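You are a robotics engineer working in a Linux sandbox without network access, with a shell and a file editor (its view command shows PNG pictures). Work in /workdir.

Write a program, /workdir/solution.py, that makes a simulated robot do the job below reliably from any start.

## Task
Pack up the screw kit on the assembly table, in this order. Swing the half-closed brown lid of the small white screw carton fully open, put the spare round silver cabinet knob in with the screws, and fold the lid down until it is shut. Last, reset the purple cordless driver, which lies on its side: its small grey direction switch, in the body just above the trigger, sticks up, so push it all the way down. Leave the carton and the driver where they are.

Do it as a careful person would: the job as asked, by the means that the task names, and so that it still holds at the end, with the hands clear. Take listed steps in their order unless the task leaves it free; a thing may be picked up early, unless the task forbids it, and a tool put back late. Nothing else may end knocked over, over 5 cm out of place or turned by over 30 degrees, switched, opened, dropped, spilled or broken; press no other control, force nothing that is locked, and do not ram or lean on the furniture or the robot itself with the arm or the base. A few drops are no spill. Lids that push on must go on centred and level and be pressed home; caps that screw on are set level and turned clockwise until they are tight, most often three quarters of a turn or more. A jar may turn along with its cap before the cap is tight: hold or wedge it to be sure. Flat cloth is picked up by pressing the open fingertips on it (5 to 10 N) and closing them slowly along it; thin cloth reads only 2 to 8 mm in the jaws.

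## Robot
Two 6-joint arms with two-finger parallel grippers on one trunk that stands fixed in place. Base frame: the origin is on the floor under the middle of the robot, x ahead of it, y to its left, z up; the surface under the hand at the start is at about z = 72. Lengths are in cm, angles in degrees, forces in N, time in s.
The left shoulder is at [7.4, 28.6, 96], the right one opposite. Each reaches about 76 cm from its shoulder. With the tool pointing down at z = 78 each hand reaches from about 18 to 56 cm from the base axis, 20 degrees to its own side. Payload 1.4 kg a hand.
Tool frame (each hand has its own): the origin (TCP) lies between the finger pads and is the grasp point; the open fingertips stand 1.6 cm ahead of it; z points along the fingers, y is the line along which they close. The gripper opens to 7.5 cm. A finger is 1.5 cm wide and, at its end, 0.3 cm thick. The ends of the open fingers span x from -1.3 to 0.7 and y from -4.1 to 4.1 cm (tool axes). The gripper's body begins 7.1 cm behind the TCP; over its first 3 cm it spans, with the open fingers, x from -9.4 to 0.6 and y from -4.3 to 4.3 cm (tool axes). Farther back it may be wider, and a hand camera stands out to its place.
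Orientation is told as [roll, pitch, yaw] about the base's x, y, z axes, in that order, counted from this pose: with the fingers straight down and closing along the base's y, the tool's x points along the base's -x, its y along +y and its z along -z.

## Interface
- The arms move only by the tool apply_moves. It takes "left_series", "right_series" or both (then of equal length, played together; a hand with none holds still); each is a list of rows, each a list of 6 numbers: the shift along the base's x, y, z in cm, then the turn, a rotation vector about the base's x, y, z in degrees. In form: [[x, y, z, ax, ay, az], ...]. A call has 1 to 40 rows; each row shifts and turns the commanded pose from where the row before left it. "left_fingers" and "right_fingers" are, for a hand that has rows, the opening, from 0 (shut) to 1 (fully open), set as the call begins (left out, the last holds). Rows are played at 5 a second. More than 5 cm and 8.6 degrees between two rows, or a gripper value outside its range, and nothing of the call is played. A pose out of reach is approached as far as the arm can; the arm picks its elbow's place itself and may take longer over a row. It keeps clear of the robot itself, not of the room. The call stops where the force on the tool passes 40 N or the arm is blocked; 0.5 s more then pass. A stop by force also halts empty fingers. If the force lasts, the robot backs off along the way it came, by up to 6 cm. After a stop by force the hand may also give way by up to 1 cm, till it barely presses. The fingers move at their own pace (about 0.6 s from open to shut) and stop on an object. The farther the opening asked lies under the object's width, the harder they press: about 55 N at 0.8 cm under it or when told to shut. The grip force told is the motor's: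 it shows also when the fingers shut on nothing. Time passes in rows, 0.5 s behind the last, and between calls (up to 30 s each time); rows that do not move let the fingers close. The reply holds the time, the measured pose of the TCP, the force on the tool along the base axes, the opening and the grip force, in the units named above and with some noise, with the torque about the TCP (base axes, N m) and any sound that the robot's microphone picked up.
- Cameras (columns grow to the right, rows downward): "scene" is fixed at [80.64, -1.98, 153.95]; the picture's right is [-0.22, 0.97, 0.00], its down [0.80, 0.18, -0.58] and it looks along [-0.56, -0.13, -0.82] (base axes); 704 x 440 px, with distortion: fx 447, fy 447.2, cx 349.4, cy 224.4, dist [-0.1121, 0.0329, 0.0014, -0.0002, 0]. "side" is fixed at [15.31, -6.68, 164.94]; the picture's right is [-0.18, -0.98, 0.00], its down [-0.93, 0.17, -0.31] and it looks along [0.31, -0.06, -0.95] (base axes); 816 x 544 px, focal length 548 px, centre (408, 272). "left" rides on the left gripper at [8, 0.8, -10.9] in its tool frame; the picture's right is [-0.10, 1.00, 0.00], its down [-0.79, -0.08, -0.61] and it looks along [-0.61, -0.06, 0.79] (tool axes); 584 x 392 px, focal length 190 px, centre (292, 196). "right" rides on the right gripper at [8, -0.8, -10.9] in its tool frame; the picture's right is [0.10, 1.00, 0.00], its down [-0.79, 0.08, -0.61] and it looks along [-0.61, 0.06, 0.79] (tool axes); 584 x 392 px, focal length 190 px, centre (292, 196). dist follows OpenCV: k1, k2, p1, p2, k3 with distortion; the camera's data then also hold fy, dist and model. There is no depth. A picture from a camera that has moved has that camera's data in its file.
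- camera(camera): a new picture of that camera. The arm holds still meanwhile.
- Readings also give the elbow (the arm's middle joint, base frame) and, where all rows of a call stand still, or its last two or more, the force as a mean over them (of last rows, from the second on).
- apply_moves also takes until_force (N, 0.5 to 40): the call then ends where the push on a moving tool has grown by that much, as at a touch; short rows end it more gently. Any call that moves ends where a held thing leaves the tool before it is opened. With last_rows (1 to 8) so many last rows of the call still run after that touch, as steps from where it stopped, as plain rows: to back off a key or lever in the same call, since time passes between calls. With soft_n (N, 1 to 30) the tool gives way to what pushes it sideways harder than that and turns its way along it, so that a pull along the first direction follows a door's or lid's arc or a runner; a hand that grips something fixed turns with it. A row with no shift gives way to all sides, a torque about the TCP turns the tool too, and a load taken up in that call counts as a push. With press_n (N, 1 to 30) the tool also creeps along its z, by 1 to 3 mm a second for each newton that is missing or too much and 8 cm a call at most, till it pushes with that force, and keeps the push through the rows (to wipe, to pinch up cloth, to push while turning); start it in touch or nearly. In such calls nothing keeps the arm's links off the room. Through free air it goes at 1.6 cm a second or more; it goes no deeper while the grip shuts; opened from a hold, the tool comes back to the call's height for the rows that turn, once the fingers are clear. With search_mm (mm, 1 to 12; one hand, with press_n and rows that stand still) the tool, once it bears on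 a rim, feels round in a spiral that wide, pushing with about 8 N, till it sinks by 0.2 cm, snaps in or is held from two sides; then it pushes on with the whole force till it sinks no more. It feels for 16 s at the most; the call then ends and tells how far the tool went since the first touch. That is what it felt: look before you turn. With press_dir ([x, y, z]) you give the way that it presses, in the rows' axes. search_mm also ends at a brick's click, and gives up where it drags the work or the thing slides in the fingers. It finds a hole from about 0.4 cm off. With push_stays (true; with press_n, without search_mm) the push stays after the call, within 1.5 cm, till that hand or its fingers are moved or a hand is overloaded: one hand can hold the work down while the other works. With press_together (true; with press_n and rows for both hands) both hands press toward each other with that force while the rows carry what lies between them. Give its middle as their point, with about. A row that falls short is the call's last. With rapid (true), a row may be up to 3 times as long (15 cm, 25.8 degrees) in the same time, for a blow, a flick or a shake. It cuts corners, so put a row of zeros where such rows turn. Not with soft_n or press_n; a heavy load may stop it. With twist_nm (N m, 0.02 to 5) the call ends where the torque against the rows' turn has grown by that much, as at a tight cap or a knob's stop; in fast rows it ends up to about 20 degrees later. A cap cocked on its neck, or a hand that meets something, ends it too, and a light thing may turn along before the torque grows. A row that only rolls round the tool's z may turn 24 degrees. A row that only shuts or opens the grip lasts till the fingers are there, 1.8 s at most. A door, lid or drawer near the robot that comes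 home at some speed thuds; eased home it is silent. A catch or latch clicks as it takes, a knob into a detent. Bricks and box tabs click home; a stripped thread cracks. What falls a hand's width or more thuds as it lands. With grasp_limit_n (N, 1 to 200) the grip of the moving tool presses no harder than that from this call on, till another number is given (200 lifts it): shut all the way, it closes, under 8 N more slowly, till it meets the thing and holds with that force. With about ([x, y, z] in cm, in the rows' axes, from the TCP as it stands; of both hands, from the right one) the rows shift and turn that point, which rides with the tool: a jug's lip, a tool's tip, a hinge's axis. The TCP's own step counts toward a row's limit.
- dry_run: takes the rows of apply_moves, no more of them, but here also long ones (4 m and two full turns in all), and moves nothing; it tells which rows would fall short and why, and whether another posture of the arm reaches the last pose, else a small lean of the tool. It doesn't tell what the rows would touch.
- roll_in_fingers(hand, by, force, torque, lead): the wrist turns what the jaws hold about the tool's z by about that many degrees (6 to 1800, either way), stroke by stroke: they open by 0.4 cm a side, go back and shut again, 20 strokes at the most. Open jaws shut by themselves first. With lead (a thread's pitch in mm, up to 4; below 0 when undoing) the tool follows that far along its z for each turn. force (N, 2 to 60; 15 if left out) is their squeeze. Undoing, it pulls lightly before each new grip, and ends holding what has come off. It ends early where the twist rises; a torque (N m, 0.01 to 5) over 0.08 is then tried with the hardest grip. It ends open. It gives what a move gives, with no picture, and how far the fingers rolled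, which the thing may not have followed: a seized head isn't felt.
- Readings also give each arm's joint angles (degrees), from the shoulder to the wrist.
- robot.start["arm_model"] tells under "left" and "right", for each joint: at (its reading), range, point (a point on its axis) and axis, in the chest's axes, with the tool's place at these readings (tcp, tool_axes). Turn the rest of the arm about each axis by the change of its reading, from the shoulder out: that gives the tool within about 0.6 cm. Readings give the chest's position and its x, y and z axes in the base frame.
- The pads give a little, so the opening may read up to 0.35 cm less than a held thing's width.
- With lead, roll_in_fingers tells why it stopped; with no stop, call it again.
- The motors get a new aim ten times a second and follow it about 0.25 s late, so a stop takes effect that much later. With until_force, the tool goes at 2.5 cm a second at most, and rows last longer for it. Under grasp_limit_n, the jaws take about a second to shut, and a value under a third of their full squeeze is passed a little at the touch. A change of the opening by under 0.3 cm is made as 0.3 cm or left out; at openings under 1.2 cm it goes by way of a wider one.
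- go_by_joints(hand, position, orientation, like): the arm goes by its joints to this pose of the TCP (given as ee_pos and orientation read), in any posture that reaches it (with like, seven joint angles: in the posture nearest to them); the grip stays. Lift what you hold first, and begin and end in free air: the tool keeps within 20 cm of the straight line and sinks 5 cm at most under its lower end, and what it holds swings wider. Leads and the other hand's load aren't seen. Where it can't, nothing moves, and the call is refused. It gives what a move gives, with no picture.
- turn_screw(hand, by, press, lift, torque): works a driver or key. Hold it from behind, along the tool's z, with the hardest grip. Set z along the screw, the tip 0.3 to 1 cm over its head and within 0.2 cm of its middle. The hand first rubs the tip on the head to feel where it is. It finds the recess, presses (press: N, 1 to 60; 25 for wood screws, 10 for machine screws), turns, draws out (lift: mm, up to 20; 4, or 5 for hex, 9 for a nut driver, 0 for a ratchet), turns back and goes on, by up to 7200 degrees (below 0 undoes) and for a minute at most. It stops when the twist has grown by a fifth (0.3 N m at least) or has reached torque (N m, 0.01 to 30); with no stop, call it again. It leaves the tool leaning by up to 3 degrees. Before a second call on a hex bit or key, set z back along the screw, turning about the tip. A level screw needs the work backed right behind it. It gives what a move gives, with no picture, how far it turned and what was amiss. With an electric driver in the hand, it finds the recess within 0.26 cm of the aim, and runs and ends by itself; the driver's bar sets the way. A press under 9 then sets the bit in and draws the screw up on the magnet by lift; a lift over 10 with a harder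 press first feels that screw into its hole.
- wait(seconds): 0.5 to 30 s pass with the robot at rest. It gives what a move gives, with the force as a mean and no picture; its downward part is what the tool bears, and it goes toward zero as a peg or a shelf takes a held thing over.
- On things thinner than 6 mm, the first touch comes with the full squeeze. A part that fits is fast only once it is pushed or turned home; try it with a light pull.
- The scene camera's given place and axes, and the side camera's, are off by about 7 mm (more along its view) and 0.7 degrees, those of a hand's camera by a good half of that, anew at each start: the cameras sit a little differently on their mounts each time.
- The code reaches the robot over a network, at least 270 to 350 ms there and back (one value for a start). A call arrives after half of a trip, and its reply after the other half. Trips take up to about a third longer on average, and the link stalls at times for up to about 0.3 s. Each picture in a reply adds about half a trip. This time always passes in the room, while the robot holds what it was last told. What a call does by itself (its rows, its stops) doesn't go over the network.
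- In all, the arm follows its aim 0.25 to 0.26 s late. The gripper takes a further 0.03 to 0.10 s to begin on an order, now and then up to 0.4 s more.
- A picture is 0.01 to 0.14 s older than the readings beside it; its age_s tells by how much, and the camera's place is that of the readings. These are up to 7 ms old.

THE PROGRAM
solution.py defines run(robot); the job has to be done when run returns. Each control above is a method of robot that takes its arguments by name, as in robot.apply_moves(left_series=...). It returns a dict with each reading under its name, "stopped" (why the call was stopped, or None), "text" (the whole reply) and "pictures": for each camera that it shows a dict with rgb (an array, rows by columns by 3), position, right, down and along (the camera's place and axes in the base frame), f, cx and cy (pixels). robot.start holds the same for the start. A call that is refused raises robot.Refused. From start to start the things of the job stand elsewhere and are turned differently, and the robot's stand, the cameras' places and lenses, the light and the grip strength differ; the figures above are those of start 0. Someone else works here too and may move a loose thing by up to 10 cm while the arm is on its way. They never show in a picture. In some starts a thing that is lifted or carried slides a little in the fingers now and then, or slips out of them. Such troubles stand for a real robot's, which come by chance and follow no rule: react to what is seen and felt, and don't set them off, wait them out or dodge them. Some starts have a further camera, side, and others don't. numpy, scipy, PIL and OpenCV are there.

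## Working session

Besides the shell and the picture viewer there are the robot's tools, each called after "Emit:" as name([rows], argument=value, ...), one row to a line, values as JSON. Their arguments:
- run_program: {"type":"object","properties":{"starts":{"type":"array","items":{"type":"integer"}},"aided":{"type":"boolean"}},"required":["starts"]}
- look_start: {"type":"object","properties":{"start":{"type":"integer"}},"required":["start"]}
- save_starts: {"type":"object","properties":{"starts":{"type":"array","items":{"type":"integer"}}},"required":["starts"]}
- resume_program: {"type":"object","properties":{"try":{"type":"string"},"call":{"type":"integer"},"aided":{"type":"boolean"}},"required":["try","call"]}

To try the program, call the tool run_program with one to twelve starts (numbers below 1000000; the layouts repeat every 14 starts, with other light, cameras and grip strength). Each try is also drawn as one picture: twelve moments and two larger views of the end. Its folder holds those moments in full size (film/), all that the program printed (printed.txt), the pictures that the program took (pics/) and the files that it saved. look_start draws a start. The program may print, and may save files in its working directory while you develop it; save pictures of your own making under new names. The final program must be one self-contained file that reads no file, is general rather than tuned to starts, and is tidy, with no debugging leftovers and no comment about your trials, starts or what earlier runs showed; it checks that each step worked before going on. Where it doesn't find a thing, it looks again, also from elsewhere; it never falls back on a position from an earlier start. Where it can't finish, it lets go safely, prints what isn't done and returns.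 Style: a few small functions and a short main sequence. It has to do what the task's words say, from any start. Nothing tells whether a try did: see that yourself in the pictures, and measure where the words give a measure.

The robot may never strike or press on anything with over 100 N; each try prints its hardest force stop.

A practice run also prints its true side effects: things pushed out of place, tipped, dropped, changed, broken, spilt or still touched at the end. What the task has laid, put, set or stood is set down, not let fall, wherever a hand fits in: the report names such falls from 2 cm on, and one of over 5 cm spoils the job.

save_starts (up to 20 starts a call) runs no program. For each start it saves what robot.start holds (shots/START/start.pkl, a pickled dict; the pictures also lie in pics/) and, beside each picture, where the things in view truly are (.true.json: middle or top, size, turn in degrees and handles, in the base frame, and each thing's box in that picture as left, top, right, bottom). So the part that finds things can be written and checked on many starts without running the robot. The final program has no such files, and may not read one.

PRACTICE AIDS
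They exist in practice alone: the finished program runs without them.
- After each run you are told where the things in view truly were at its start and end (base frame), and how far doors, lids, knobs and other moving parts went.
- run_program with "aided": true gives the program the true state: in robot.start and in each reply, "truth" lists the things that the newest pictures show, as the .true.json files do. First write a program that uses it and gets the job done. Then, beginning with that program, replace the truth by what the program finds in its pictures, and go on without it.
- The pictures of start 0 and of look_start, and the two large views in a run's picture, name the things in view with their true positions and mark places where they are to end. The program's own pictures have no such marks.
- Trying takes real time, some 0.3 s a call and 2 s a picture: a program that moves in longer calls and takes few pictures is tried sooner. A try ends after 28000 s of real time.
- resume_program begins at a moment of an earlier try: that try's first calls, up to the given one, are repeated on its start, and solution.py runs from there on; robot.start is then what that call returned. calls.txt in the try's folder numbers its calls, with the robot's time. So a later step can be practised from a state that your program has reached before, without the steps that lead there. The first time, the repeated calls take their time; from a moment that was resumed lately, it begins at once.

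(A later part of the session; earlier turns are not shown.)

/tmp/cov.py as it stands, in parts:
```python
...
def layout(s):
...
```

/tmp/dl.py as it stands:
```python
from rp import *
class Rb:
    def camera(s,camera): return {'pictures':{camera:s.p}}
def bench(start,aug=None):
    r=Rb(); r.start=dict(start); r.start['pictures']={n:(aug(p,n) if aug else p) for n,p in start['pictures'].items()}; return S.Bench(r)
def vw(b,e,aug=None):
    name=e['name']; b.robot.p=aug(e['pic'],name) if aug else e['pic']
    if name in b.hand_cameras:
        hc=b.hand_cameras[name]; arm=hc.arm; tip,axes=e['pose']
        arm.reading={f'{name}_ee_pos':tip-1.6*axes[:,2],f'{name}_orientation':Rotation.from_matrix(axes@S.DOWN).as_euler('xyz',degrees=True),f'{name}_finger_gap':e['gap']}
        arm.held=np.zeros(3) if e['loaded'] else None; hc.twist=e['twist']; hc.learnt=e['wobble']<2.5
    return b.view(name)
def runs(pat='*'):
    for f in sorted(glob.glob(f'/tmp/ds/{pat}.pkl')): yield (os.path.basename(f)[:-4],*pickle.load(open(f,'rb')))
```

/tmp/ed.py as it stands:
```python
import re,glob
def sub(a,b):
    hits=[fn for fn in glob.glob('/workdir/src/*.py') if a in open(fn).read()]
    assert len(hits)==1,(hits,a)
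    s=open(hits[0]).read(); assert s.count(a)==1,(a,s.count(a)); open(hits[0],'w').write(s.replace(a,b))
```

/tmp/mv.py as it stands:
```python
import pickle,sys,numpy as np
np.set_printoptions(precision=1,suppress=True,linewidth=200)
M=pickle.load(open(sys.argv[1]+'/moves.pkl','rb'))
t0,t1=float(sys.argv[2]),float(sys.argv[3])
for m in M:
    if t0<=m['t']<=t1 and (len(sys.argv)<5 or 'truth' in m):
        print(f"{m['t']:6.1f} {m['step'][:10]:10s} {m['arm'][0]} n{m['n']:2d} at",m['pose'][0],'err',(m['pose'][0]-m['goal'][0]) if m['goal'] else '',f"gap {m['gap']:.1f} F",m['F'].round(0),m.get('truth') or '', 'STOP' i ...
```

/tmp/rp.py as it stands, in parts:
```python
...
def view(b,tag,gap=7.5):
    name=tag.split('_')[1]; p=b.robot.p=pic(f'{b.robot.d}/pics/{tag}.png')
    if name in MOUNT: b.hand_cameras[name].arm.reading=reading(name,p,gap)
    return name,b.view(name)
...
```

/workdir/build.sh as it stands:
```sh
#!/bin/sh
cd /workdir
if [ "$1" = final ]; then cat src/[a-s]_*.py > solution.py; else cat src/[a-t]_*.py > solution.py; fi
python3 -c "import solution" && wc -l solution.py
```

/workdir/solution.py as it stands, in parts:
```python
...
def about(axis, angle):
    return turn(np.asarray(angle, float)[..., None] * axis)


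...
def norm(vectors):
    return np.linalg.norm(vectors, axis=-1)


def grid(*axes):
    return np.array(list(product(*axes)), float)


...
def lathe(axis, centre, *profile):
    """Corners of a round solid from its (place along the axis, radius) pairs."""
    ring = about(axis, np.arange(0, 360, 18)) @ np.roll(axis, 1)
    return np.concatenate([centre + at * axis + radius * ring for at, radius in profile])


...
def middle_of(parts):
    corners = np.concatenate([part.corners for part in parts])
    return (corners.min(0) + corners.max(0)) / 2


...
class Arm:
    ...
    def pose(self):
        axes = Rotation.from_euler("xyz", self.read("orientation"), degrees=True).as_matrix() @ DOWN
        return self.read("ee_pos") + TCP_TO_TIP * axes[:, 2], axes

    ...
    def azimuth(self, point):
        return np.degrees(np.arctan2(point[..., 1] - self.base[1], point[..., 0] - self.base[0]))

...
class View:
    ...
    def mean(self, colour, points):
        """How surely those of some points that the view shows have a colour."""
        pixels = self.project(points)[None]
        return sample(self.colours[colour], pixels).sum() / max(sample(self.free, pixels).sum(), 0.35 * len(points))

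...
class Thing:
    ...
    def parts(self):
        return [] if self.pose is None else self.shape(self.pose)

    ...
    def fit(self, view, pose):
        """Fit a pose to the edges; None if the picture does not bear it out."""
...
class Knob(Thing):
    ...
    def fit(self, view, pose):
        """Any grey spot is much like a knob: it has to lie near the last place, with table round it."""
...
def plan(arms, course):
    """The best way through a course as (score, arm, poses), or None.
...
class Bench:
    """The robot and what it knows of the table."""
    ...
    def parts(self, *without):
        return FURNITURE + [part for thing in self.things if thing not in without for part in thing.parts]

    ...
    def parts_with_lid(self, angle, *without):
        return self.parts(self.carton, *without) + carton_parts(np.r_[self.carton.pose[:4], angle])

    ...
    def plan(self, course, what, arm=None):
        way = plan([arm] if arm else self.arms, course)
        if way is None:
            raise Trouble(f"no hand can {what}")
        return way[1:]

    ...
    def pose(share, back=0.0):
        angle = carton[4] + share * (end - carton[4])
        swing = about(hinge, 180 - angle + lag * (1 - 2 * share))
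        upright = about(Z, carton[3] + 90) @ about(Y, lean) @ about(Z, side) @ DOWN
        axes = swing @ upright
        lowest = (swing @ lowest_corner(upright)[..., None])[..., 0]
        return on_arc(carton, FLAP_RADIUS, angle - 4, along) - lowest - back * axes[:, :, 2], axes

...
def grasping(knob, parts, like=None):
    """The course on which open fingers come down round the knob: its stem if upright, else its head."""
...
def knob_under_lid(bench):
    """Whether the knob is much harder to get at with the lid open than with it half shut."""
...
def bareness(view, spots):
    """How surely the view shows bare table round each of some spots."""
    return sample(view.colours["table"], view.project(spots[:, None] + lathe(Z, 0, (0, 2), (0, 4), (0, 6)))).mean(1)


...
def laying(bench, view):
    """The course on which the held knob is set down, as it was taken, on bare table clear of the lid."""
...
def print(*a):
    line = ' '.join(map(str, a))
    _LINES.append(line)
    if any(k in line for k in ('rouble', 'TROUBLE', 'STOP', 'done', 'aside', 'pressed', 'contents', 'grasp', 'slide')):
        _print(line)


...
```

Emit:
run_program(starts=[309,323,337,351], aided=true)

```text
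start 309: the program ran to its end; ended at 580 s after 205 calls; force stops 0; side effects: none; picture: runs/056_start309/film.png
truly, at the start (base frame, cm): carton lid middle [51.9, 4.5, 83.1], turned to 39.8 degrees (shut 0.0, open 170.0); cabinet knob middle [69.2, -0.9, 73.3], turned -121.0 degrees; open screw carton middle [51.8, 3.7, 75.7], turned 80.0 degrees; cordless driver direction switch middle [67.2, -16.0, 75.5], slid to 0.8 (shut 0.0, open 0.8); carcass screw middle [47.4, 3.1, 72.8], turned 87.0 degrees; carcass screw middle [53.7, 2.4, 72.8], turned 86.0 degrees; carcass screw middle [56.3, 3.9, 72.8], turned 87.0 degrees; battery pack middle [64.0, -29.7, 75.7], turned -18.0 degrees
truly, at the end (base frame, cm): carton lid middle [52.2, 1.6, 79.6], turned to -0.0 degrees (shut 0.0, open 170.0); cabinet knob middle [53.6, 1.6, 74.0], turned -89.0 degrees; open screw carton middle [52.2, 2.1, 75.7], turned 84.0 degrees; cordless driver direction switch middle [67.7, -15.9, 74.7], slid to -0.0 (shut 0.0, open 0.8)
truly, parts that move: carton lid turns from 0 (shut) to 170 (open) degrees: 39.8 at the start, -0 to 170 on the way, -0 at the end; cordless driver direction switch slides from 0 (shut) to 8 (open) mm: 8 at the start, -0 to 8 on the way, -0 at the end; cordless driver trigger slides from 0 (shut) to 8 (open) mm: -0 at the start, -0 to -0 on the way, -0 at the end; cordless driver chuck turns from 0 (shut) to 360 (open) degrees: -0 at the start, -0 to -0 on the way, -0 at the end; battery release button turns from 0 (shut) to 10 (open) degrees: -0 at the start, -0 to -0 on the way, -0 at the end
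slide_knob 46.6
   grasp left gap 7.5 bank -0.80 slant 55 [-25.  76.  40.   9.   4. 104.]
slide test the left hand does not get to its place
slide test [0.74 0.67 0.  ] [67.79 -0.28] [69.56 -1.24]
slide_knob 109.6
   grasp left gap 7.5 bank -0.78 slant 53 [-28.  79.  36.  13.  11. 111.]
slide test [0.49 0.87 0.  ] [69.56 -1.24] [69.84 -0.15]
slide_knob 154.8
   grasp left gap 7.5 bank 0.82 slant 63 [-29.  83.  30.   5.  -2. -68.]
slide test [0.54 0.84 0.  ] [69.84 -0.15] [71.25  1.55]
slide_knob 204.2
   grasp left gap 7.5 bank 0.73 slant 60 [-26.  79.  33.   9.  -2. -59.]
slide test [0.45 0.89 0.  ] [71.25  1.55] [72.52  4.41]
move_knob_aside 310.6
   grasp left gap 5.1 bank 0.27 slant 58 [-20.  85.  21.  17. -11. -26.]
   grasp left gap 5.1 bank 0.07 slant 48 [ -2.  80.  23.  29.  -6. -11.]
   contents 1.26
   pressed [ 0.63  0.51 -0.15] [-1. -1. 10.]
All done.

start 323: the program ran to its end; ended at 519 s after 161 calls; force stops 0; side effects: none; picture: runs/056_start323/film.png
truly, at the start (base frame, cm): carton lid middle [51.9, 4.5, 83.1], turned to 39.8 degrees (shut 0.0, open 170.0); cabinet knob middle [69.2, -0.9, 73.3], turned -121.0 degrees; open screw carton middle [51.8, 3.7, 75.7], turned 80.0 degrees; cordless driver direction switch middle [67.2, -16.0, 75.5], slid to 0.8 (shut 0.0, open 0.8); carcass screw middle [47.4, 3.1, 72.8], turned 87.0 degrees; carcass screw middle [49.6, 3.2, 72.8], turned 82.0 degrees; carcass screw middle [51.8, 5.1, 72.8], turned 78.0 degrees
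truly, at the end (base frame, cm): carton lid middle [52.1, 3.4, 79.6], turned to -0.0 degrees (shut 0.0, open 170.0); cabinet knob middle [53.0, 2.0, 74.2], turned -65.0 degrees; open screw carton middle [52.1, 3.9, 75.7], turned 82.0 degrees; cordless driver direction switch middle [67.4, -16.0, 74.7], slid to -0.0 (shut 0.0, open 0.8)
truly, parts that move: carton lid turns from 0 (shut) to 170 (open) degrees: 39.8 at the start, -0 to 170 on the way, -0 at the end; cordless driver direction switch slides from 0 (shut) to 8 (open) mm: 8 at the start, -0 to 8 on the way, -0 at the end; cordless driver trigger slides from 0 (shut) to 8 (open) mm: -0 at the start, -0 to -0 on the way, -0 at the end; cordless driver chuck turns from 0 (shut) to 360 (open) degrees: -0 at the start, -0 to -0 on the way, -0 at the end; battery release button turns from 0 (shut) to 10 (open) degrees: -0 at the start, -0 to -0 on the way, -0 at the end
slide_knob 47.9
   grasp left gap 7.5 bank 0.73 slant 60 [-29.  79.  31.   9.  -2. -59.]
slide test [0.35 0.94 0.  ] [71.12  0.25] [70.61  0.98]
slide_knob 89.5
   grasp left gap 7.5 bank -0.80 slant 54 [-27.  80.  33.  15.  17. 112.]
slide test [0.53 0.85 0.  ] [70.61  0.98] [71.79  2.72]
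slide_knob 135.8
   grasp left gap 7.5 bank -0.82 slant 62 [-22.  82.  29.   9.  20.  80.]
slide_knob 195.7
   grasp left gap 7.5 bank -0.88 slant 63 [-21.  85.  26.   6.   7.  84.]
slide_knob 256.9
   grasp left gap 7.5 bank -0.84 slant 59 [-23.  84.  24.  14.  13.  89.]
   grasp right gap 5.2 bank -0.02 slant 53 [22. 79. 29. 20.  6.  6.]
   contents 1.41
   pressed [ 0.68  0.55 -0.23] [-3. -2. 12.]
All done.

start 337: the program ran to its end; ended at 458 s after 149 calls; force stops 0; side effects: none; picture: runs/056_start337/film.png
truly, at the start (base frame, cm): carton lid middle [51.9, 4.5, 83.1], turned to 39.8 degrees (shut 0.0, open 170.0); cabinet knob middle [69.2, -0.9, 73.3], turned -121.0 degrees; open screw carton middle [51.8, 3.7, 75.7], turned 80.0 degrees; cordless driver direction switch middle [67.2, -16.0, 75.5], slid to 0.8 (shut 0.0, open 0.8); carcass screw middle [47.4, 3.1, 72.8], turned 87.0 degrees; carcass screw middle [49.6, 3.2, 72.8], turned 82.0 degrees; battery pack middle [64.0, -29.7, 75.7], turned -18.0 degrees
truly, at the end (base frame, cm): carton lid middle [51.7, 3.1, 79.6], turned to -0.0 degrees (shut 0.0, open 170.0); cabinet knob middle [52.4, 2.8, 73.7], turned -86.0 degrees; open screw carton middle [51.8, 3.6, 75.7], turned 81.0 degrees; cordless driver direction switch middle [67.4, -15.9, 74.7], slid to -0.0 (shut 0.0, open 0.8)
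truly, parts that move: carton lid turns from 0 (shut) to 170 (open) degrees: 39.8 at the start, -0 to 170 on the way, -0 at the end; cordless driver direction switch slides from 0 (shut) to 8 (open) mm: 8 at the start, -0 to 8 on the way, -0 at the end; cordless driver trigger slides from 0 (shut) to 8 (open) mm: -0 at the start, -0 to -0 on the way, -0 at the end; battery release button turns from 0 (shut) to 10 (open) degrees: -0 at the start, -0 to -0 on the way, -0 at the end; cordless driver chuck turns from 0 (shut) to 360 (open) degrees: -0 at the start, -0 to -0 on the way, -0 at the end
slide_knob 46.0
   grasp left gap 7.5 bank -0.82 slant 56 [-28.  79.  36.  11.  17. 111.]
slide test [0.34 0.94 0.  ] [70.51 -1.54] [70.78  1.93]
slide_knob 86.1
   grasp left gap 7.5 bank 0.80 slant 60 [-28.  76.  39.   5.  -2. -68.]
slide test [0.64 0.77 0.  ] [70.78  1.93] [71.86  2.76]
slide_knob 135.0
   grasp left gap 7.5 bank -0.80 slant 60 [-22.  80.  30.  12.  20.  80.]
slide_knob 198.3
   grasp left gap 7.5 bank -0.83 slant 59 [-22.  80.  31.  12.  13.  84.]
   grasp right gap 5.2 bank 0.00 slant 53 [25. 82. 23. 23. -0.  0.]
   contents 1.40
   pressed [ 0.86  0.58 -0.05] [ 0. -1. 10.]
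All done.

start 351: the program ran to its end; ended at 1164 s after 308 calls; force stops 0; side effects: none; picture: runs/056_start351/film.png
truly, at the start (base frame, cm): carton lid middle [51.9, 4.5, 83.1], turned to 39.8 degrees (shut 0.0, open 170.0); cabinet knob middle [69.2, -0.9, 73.3], turned -121.0 degrees; open screw carton middle [51.8, 3.7, 75.7], turned 80.0 degrees; cordless driver direction switch middle [67.2, -16.0, 75.5], slid to 0.8 (shut 0.0, open 0.8); carcass screw middle [47.4, 3.1, 72.8], turned 87.0 degrees; carcass screw middle [49.6, 3.2, 72.8], turned 82.0 degrees; carcass screw middle [53.7, 2.4, 72.8], turned 86.0 degrees; carcass screw middle [56.3, 3.9, 72.8], turned 87.0 degrees; battery pack middle [64.0, -29.7, 75.7], turned -18.0 degrees
truly, at the end (base frame, cm): carton lid middle [53.1, 13.8, 80.6], turned to 170.0 degrees (shut 0.0, open 170.0); cabinet knob middle [76.4, 19.7, 73.3], turned -108.0 degrees; open screw carton middle [51.6, 3.5, 75.7], turned 82.0 degrees; cordless driver direction switch middle [67.2, -16.0, 75.5], slid to 0.8 (shut 0.0, open 0.8)
truly, parts that move: carton lid turns from 0 (shut) to 170 (open) degrees: 39.8 at the start, 39.8 to 170 on the way, 170 at the end; cordless driver direction switch slides from 0 (shut) to 8 (open) mm: 8 at the start, 8 to 8 on the way, 8 at the end; cordless driver trigger slides from 0 (shut) to 8 (open) mm: -0 at the start, -0 to -0 on the way, -0 at the end; cordless driver chuck turns from 0 (shut) to 360 (open) degrees: -0 at the start, -0 to -0 on the way, -0 at the end; battery release button turns from 0 (shut) to 10 (open) degrees: -0 at the start, -0 to -0 on the way, -0 at the end
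slide_knob 45.4
   grasp left gap 7.5 bank 0.80 slant 60 [-31.  82.  30.   9.  -2. -68.]
slide test [0.49 0.87 0.  ] [69.87 -0.74] [70.65  0.34]
slide_knob 122.7
   grasp left gap 7.5 bank 0.73 slant 60 [-27.  82.  28.  10.  -2. -59.]
slide test [0.45 0.89 0.  ] [70.65  0.34] [71.17  2.86]
move_knob_aside 230.3
   grasp left gap 5.1 bank 0.04 slant 56 [-20.  82.  23.  20. -12. -11.]
Trouble: the knob does not stay in its place.
   grasp left gap 5.1 bank 0.33 slant 54 [ -6.  83.  22.  23. -17. -36.]
Trouble: the knob is not in the fingers.
Trouble: no hand can take the knob.
slide_knob 519.2
Trouble: the knob does not stay in its place.
slide_knob 644.8
Trouble: the knob does not stay in its place.
slide_knob 773.4
Trouble: the knob does not stay in its place.
slide_knob 906.1
Trouble: the knob does not stay in its place.
slide_knob 1038.3
Trouble: the knob does not stay in its place.
Not done: put the knob in, shut the lid, reset the switch.
```

```bash
cd /workdir; grep -v "^   hold" runs/056_start351/debug.txt | cut -c1-125 | sed -n 18,100p; python3 /tmp/mv.py runs/056_start351 230 330 | cut -c1-120 | tail -22
```

```text
  #10 left knob [69.6 -2.2 71.7 -4.2 -0. ] c0.80 e0.56 err [ 0.4 -1.3 -0.3 -4.2 -0. ]
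   grasp left gap 7.5 bank 0.80 slant 60 [-31.  82.  30.   9.  -2. -68.]
  #11 left knob [70.6  0.3 71.8 -4.2 -0. ] c0.82 e0.62 err [ 0.4 -1.2 -0.2 -4.2 -0. ]
slide test [0.49 0.87 0.  ] [69.87 -0.74] [70.65  0.34]
slide_knob 122.7
  #13 left knob [70.6  0.6 72.3 -3.3 -0. ] c0.81 e0.68 err [ 0.4 -0.9  0.3 -3.3 -0. ]
  #14 left knob [70.8  0.5 71.7 -3.2 -0. ] c0.80 e0.58 err [ 0.6 -1.  -0.3 -3.2 -0. ]
   grasp left gap 7.5 bank 0.73 slant 60 [-27.  82.  28.  10.  -2. -59.]
  #15 left knob [71.2  2.9 72.2 -3.6 -0. ] c0.81 e0.62 err [ 0.4 -0.9  0.2 -3.6 -0. ]
slide test [0.45 0.89 0.  ] [70.65  0.34] [71.17  2.86]
pack_knob 172.1
raise_lid 172.1
  #16 left carton [ 51.3   3.5  71.8 260.6 170. ] c0.80 e0.78 err [-0.4 -0.2 -0.2 -0.4  0. ]
  #17 left carton [ 51.6   2.7  72.  261.  124.1] c0.86 e0.80 err [-0.1 -0.9  0.   1.   4.6]
sweep_lid 203.4
  #18 left carton [ 52.    3.3  72.1 260.6 124.1] c0.84 e0.81 err [ 0.3 -0.3  0.1  0.6  4.6]
  #19 left carton [ 51.9   3.6  72.2 260.3  47.1] c0.79 e0.89 err [ 0.2 -0.   0.2  0.3 -0.6]
move_knob_aside 230.3
pick_knob 239.3
  #21 left knob [70.9  3.6 72.4 -4.1 -0. ] c0.67 e0.89 err [ 0.1 -0.2  0.4 -4.1 -0. ]
  #22 left knob [71.2  3.2 72.4 -4.2 -0. ] c0.56 e0.85 err [ 0.4 -0.6  0.4 -4.2 -0. ]
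  #23 left knob [70.9  3.5 72.5 -4.  -0. ] c0.62 e0.89 err [ 0.1 -0.3  0.5 -4.  -0. ]
   grasp left gap 5.1 bank 0.04 slant 56 [-20.  82.  23.  20. -12. -11.]
set_down 271.2
  #24 left knob NOT SEEN []
  #25 scene carton [ 52.2   4.5  72.  260.1  47.1] c0.76 e0.90 err [ 0.5  0.9  0.   0.1 -0.6]
  #25 scene driver [ 67.7 -15.9  72.  342.    0.8] c0.90 e0.92 err [ 0.5  0.1 -0.   0.   0. ]
  #25 scene knob [75.7 19.7 72.  -4.  -0. ] c0.79 e0.92 err [ 0.6 -0.1  0.  -4.  -0. ]
sweep_lid 294.1
  #26 right carton [ 52.    4.2  72.1 259.6  47.1] c0.81 e0.94 err [ 0.3  0.6  0.1 -0.4 -0.6]
  #27 right carton [ 52.    3.7  72.  260.8 169.7] c0.85 e0.94 err [ 0.4  0.2  0.  -1.2 -0.3]
pick_knob 327.6
  #28 left knob NOT SEEN []
  #29 scene carton [ 51.8   4.1  71.9 261.2 170. ] c0.83 e0.93 err [ 0.2  0.6 -0.1 -0.8  0. ]
  #29 scene driver [ 67.7 -15.9  72.  342.    0.8] c0.90 e0.93 err [ 0.5  0.1 -0.  -0.   0. ]
  #29 scene knob [75.8 19.7 72.  -4.  -0. ] c0.78 e0.92 err [ 0.7 -0.1  0.  -4.  -0. ]
  #30 left knob NOT SEEN []
  #31 scene carton [ 51.8   4.1  71.9 261.2 170. ] c0.83 e0.94 err [ 0.2  0.6 -0.1 -0.8  0. ]
  #31 scene driver [ 67.7 -15.9  72.  342.    0.8] c0.90 e0.92 err [ 0.5  0.1 -0.   0.   0. ]
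  #31 scene knob [75.9 19.7 72.1 -4.  -0. ] c0.78 e0.92 err [ 0.8 -0.1  0.1 -4.  -0. ]
  #32 left knob NOT SEEN []
  #33 scene carton [ 51.8   4.1  71.9 261.2 170. ] c0.83 e0.92 err [ 0.2  0.6 -0.1 -0.8  0. ]
  #33 scene driver [ 67.7 -15.9  71.9 342.    0.8] c0.90 e0.92 err [ 0.5  0.1 -0.1 -0.   0. ]
  #33 scene knob [75.9 19.7 72.  -3.9 -0. ] c0.78 e0.92 err [ 0.8 -0.1  0.  -3.9 -0. ]
  #34 left knob NOT SEEN []
  #35 scene carton [ 51.7   4.1  71.9 261.2 170. ] c0.83 e0.92 err [ 0.1  0.6 -0.1 -0.8  0. ]
  #35 scene driver [ 67.7 -15.9  72.  342.    0.8] c0.90 e0.93 err [ 0.5  0.1 -0.   0.   0. ]
  #35 scene knob [75.9 19.7 72.1 -3.9 -0. ] c0.78 e0.92 err [ 0.8 -0.1  0.1 -3.9 -0. ]
Trouble: the knob does not stay in its place.
let_go 437.2
  #36 scene carton [ 51.8   4.1  71.9 261.2 170.2] c0.83 e0.94 err [ 0.2  0.6 -0.1 -0.8  0.2]
  #36 scene driver [ 67.7 -15.9  72.  342.    0.8] c0.90 e0.93 err [ 0.5  0.1 -0.  -0.   0. ]
  #37 left carton [ 51.8   3.5  72.  261.8 168.7] c0.79 e0.92 err [ 0.2  0.   0.  -0.2 -1.3]
pack_knob 447.8
pick_knob 447.8
  #38 left knob [75.3 20.2 72.3 -3.7 -0. ] c0.66 e0.88 err [ 0.2  0.4  0.3 -3.7 -0. ]
   grasp left gap 5.1 bank 0.33 slant 54 [ -6.  83.  22.  23. -17. -36.]
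Trouble: the knob is not in the fingers.
let_go 469.8
  #39 scene carton [ 51.7   4.   71.9 261.2 170.1] c0.83 e0.93 err [ 0.1  0.5 -0.1 -0.8  0.1]
  #39 scene driver [ 67.7 -15.9  72.  342.    0.8] c0.90 e0.91 err [ 0.5  0.1 -0.   0.   0. ]
  #40 left carton [ 51.4   2.9  71.9 261.6 169.8] c0.80 e0.80 err [-0.2 -0.6 -0.1 -0.4 -0.2]
pack_knob 491.4
pick_knob 491.4
  #41 left knob NOT SEEN []
  #42 scene carton [ 51.7   4.   71.9 261.3 169.8] c0.83 e0.93 err [ 0.1  0.5 -0.1 -0.7 -0.2]
  #42 scene driver [ 67.7 -15.9  72.  342.    0.8] c0.91 e0.91 err [ 0.5  0.1 -0.  -0.   0. ]
  #42 scene knob [77.2 19.6 72.1 -3.8 -0. ] c0.61 e0.88 err [ 0.8 -0.1  0.1 -3.8 -0. ]
Trouble: no hand can take the knob.
let_go 509.7
  #43 scene carton [ 51.8   4.1  71.9 261.3 170.2] c0.83 e0.94 err [ 0.2  0.6 -0.1 -0.7  0.2]
  #43 scene driver [ 67.7 -15.9  71.9 342.    0.8] c0.90 e0.91 err [ 0.5  0.1 -0.1  0.   0. ]
  #44 left carton [ 51.7   3.3  72.4 260.9 171.3] c0.80 e0.86 err [ 0.1 -0.2  0.4 -1.1  1.3]
pack_knob 519.2
pick_knob 519.2
slide_knob 519.2
  #46 left knob NOT SEEN []
  #47 scene carton [ 51.7   4.   71.9 261.3 170. ] c0.83 e0.95 err [ 0.1  0.5 -0.1 -0.7  0. ]
  #47 scene driver [ 67.7 -15.9  72.  342.    0.8] c0.90 e0.93 err [ 0.5  0.1 -0.  -0.   0. ]
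  #47 scene knob [77.2 19.6 72.1 -3.8 -0. ] c0.61 e0.88 err [ 0.8 -0.1  0.1 -3.8 -0. ]
  #48 left knob NOT SEEN []
  #49 scene carton [ 51.7   4.1  71.9 261.2 170. ] c0.83 e0.92 err [ 0.1  0.6 -0.1 -0.8  0. ]
  #49 scene driver [ 67.7 -15.9  72.  342.    0.8] c0.90 e0.93 err [ 0.5  0.1 -0.  -0.   0. ]
 266.0 pick_knob  l n 3 at [71.5  3.2 74.6] err [0.  0.  0.1] gap 5.1 F [-9.  4.  2.]  
 269.0 pick_knob  l n 0 at [71.8  3.1 74.6] err  gap 1.6 F [-3.  3.  1.]  
 271.2 pick_knob  l n 7 at [66.9  5.4 76.1] err [-1.2 -0.1 -2.3] gap 1.6 F [10. -4. -4.]  
 273.9 set_down   l n 6 at [72.  20.9 77.4] err [-0.   0.1 -0.1] gap 1.6 F [ 6. -1. -3.]  
 275.9 set_down   l n 5 at [75.2 19.9 77.4] err [0.5 0.2 1.9] gap 1.6 F [-8.  2.  1.]  
 277.7 set_down   l n 4 at [75.9 19.3 74.8] err [0.1 0.  0. ] gap 1.6 F [-9.  1.  2.]  
 280.1 set_down   l n 0 at [76.  19.3 74.8] err  gap 3.6 F [ 3. -0.  0.]  
 282.3 set_down   l n 6 at [71.7 20.3 76.9] err [-0.4 -0.5 -1.7] gap 3.6 F [10. -2. -2.]  
 283.8 set_down   l n 2 at [72.1 20.8 78.6] err [0. 0. 0.] gap 3.6 F [ 8. -1. -2.]  
 294.1 move_knob_ l n37 at [10.8 55.  99.6] err [0.5 0.5 1.3] gap 7.5 F [1. 3. 2.]  
 303.9 sweep_lid  r n33 at [46.5 -2.8 91.7] err [-0.4 -0.1  0. ] gap 7.5 F [-3. -2. -1.]  
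 306.9 sweep_lid  r n 3 at [50.  -2.9 86.1] err [0.  0.2 0.1] gap 0.0 F [-5. -1.  0.]  
 308.3 sweep_lid  r n 2 at [50.8 -2.2 84.5] err [ 0.1 -0.1  0.1] gap 0.0 F [-4. -2.  1.]  
 313.9 sweep_lid  r n24 at [54.2 16.3 83.4] err [0.1 0.1 0.3] gap 0.0 F [-10.  -8.   0.]  
 315.3 sweep_lid  r n 3 at [54.2 16.3 82.3] err [0.1 0.1 0.4] gap 0.0 F [ 1. -0.  2.]  
 317.5 sweep_lid  r n 5 at [54.3 16.5 81.1] err [0.3 0.4 0.8] gap 0.0 F [-4. -3.  4.]  
 319.1 sweep_lid  r n 3 at [53.6 15.7 81.4] err [-0.3  0.1 -1.9] gap 0.0 F [ 8.  6. -1.]  
 320.5 sweep_lid  r n 2 at [53.2 15.  81.9] err [-0.7 -0.5 -1.5] gap 0.0 F [-1.  0. -2.]  
 321.9 sweep_lid  r n 2 at [53.9 15.4 83.2] err [-0.  -0.2 -0.2] gap 0.0 F [ 0.  1. -2.]  
 323.7 sweep_lid  r n 4 at [53.9 14.2 87.3] err [0.6 0.3 0.8] gap 0.0 F [12. 10. -0.]  
 324.9 sweep_lid  r n 1 at [53.4 13.9 86.6] err [ 0.  -0.   0.1] gap 0.0 F [ 6.  5. -0.]  
 327.6 sweep_lid  r n 6 at [48.   1.5 90.1] err [-0.1 -0.1  0.3] gap 7.5 F [ 5.  4. -1.]  
```

```bash
cd /workdir; ./build.sh final; cd /tmp; python3 k2.py 056_start351 24 28 30 46
```

```text
1447 solution.py
24 [75.01 19.49 72.49 -3.96 -0.  ] [74.79 20.29 72.51  3.69 -0.  ] edges 0.7692307692307693 shown 1.0 col 0.4971328377723694 bare 0.4581831
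28 [75.69 19.7  72.04 -4.03 -0.  ] [74.76 19.88 72.35 -3.98 -0.  ] edges 0.7435897435897436 shown 1.0 col 0.4784664809703827 bare 0.44228107
30 [75.84 19.74 72.04 -3.99 -0.  ] [74.5  19.6  72.43 -4.19 -0.  ] edges 0.7 shown 1.0 col 0.3484098017215729 bare 0.44990823
46 [77.17 19.58 72.05 -3.76 -0.  ] [77.41 20.15 71.65 -3.7  -0.  ] edges 0.54514104881052 shown 1.0 col 0.5889348983764648 bare 0.39489982
```

View /tmp/v.png

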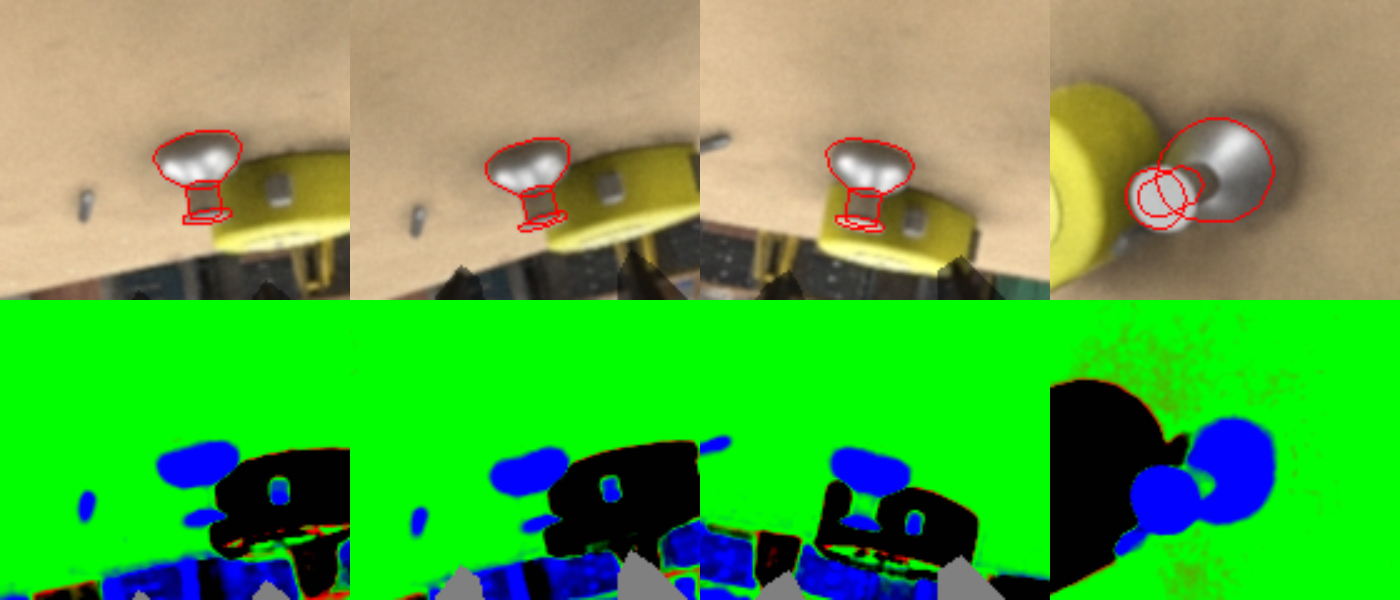

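```bash
cd /tmp; cat > /tmp/e7.py <<'EOF'
from ed import sub
sub('''        if self.pose is not None and norm(pose[:2] - self.pose[:2]) > 16:
            return None
        sighting = super().fit(view, pose)
        bare = sighting and sighting.view.mean("table", lathe(Z, sighting.pose[:3], (1, 3), (1, 4), (1, 5)))
        return sighting if sighting and bare + sighting.colour + sighting.edges > 1.85 else None
''','''        away = 10 if self.pose is None else norm(pose[:2] - self.pose[:2])
        sighting = away < 16 and super().fit(view, pose)
        if not sighting:
            return None
        bare = sighting.view.mean("table", lathe(Z, sighting.pose[:3], (1, 3), (1, 4), (1, 5)))
        return sighting if bare + sighting.colour + sighting.edges > (1.55 if away < 2.5 else 1.85) else None
''')
sub('''    spots = bench.knob.pose[:3] + grid(range(-16, 17, 2), range(-16, 17, 2), [0])
''','''    x, y, yaw = grid(range(-24, 25, 2), range(-24, 25, 2), (-25, 0, 25)).T
    spots = bench.knob.pose[:3] + np.c_[x, y, 0 * x]
''')
sub("swing = about(Z, arm.azimuth(spots) - arm.azimuth(tip))","swing = about(Z, arm.azimuth(spots) - arm.azimuth(tip) + yaw)")
sub("np.minimum(room, 7) / 2 - norm(spots - tip) / 10","np.minimum(room, 7) / 2 - norm(spots - tip) / 10 - abs(yaw) / 50")
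EOF
python3 e7.py; cd /workdir; ./build.sh final; cd /tmp; cat > /tmp/lay.py <<'EOF'
from cov7 import *
import importlib; importlib.reload(S)
from solution import *
from rp import Fake
def job(a):
    s,xy=a
    st=pickle.load(open(f'/workdir/shots/{s}/start.pkl','rb'))
    class R:
        start=st
        def camera(s,camera): return st
    b=S.Bench(R()); arms,c,k,d=layout(s)
    b.carton.pose=np.r_[c[:4],47]; b.driver.pose=d; b.knob.pose=k if xy is None else np.r_[xy,72,0,0]
    if not S.knob_under_lid(b): return f'{s%14} {b.knob.pose[:2]} not under'
    w=S.plan(b.arms,S.grasping(b.knob.pose,b.parts(b.knob)))
    if not w: return f'{s%14} {xy} no grasp'
    arm=w[1]; tip,axes=arm.taken_at=w[2][2]; arm.held=(S.middle_of(b.knob.parts)-tip)@axes
    v=b.view('scene'); l=S.plan([arm],S.laying(b,v))
    if not l: return f'{s%14} {xy} no laying'
    tip,axes=l[2][-1]; at=tip+axes@arm.held; k0=b.knob.pose; b.knob.pose=np.r_[at[:2],72,0,0]
    e=S.plan(b.arms,S.grasping(b.knob.pose,b.parts_with_lid(170,b.knob)))
    return f'{s%14} {k0[:2]} {arm.name} {w[0]:.0f} -> {at[:2]} score {l[0]:.1f} bare {S.bareness(v,np.r_[at[:2],72][None])[0]:.2f} ease {e and e[0]:.1f}'
if __name__=='__main__':
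    J=[(s,None) for s in range(300,314)]+[(351,(71,3)),(351,(72.5,4.4)),(309,(66,8)),(309,(62,12)),(303,(64,12)),(303,(69,9)),(303,(60,14)),(305,(48,5)),(307,(50,14))]
    with Pool(2) as p:
        for r in p.imap(job,J): print(r,flush=True)
EOF
OMP_NUM_THREADS=1 OPENBLAS_NUM_THREADS=1 python3 lay.py 2>&1 | tail -30
```

```text
1449 solution.py
6 [63.7 -2.5] not under
7 [55.2 -8.5] not under
8 [60.7 -2.7] not under
9 [66.5  9.6] left -5 -> [60.5 25.6] score 7.6 bare 1.00 ease -0.5
10 [59.6 13.3] not under
11 [46.5  8.3] not under
12 [59.6 10.5] not under
13 [58.8  6.2] not under
0 [54.2 -2. ] not under
1 [69.2 -0.9] not under
2 [60.  14.6] not under
3 [60.2 17.1] not under
4 [48.4 13.1] not under
5 [57.6  3.2] not under
1 [71  3] left -16 -> [61. 25.] score 6.9 bare 1.00 ease -0.5
1 [72.5  4.4] not under
1 [66  8] left -6 -> [60. 26.] score 7.4 bare 1.00 ease -0.4
1 [62 12] left -1 -> [60. 26.] score 8.0 bare 1.00 ease -0.4
9 [64 12] left -2 -> [60. 26.] score 8.0 bare 1.00 ease -0.4
9 [69  9] left -9 -> [61. 27.] score 7.4 bare 1.00 ease -0.5
9 [60 14] left -1 -> [60. 26.] score 8.2 bare 1.00 ease -0.4
11 [48  5] not under
13 [50 14] not under
```

```bash
cd /workdir && ls && ls src && wc -l solution.py && awk 'length>116 {print FILENAME": "FNR": "length}' solution.py && cat build.sh
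```

```text
build.sh
final_v1.py
final_v2.py
pics
runs
shots
solution.py
src
start0
tools
view
a_geom.py
b_model.py
c_arm.py
d_see.py
e_eyes.py
f_things.py
g_bench.py
h_steps.py
t_dbg.py
1449 solution.py
solution.py: 724: 118
solution.py: 811: 118
solution.py: 1115: 118
#!/bin/sh
cd /workdir
if [ "$1" = final ]; then cat src/[a-s]_*.py > solution.py; else cat src/[a-t]_*.py > solution.py; fi
python3 -c "import solution" && wc -l solution.py
```

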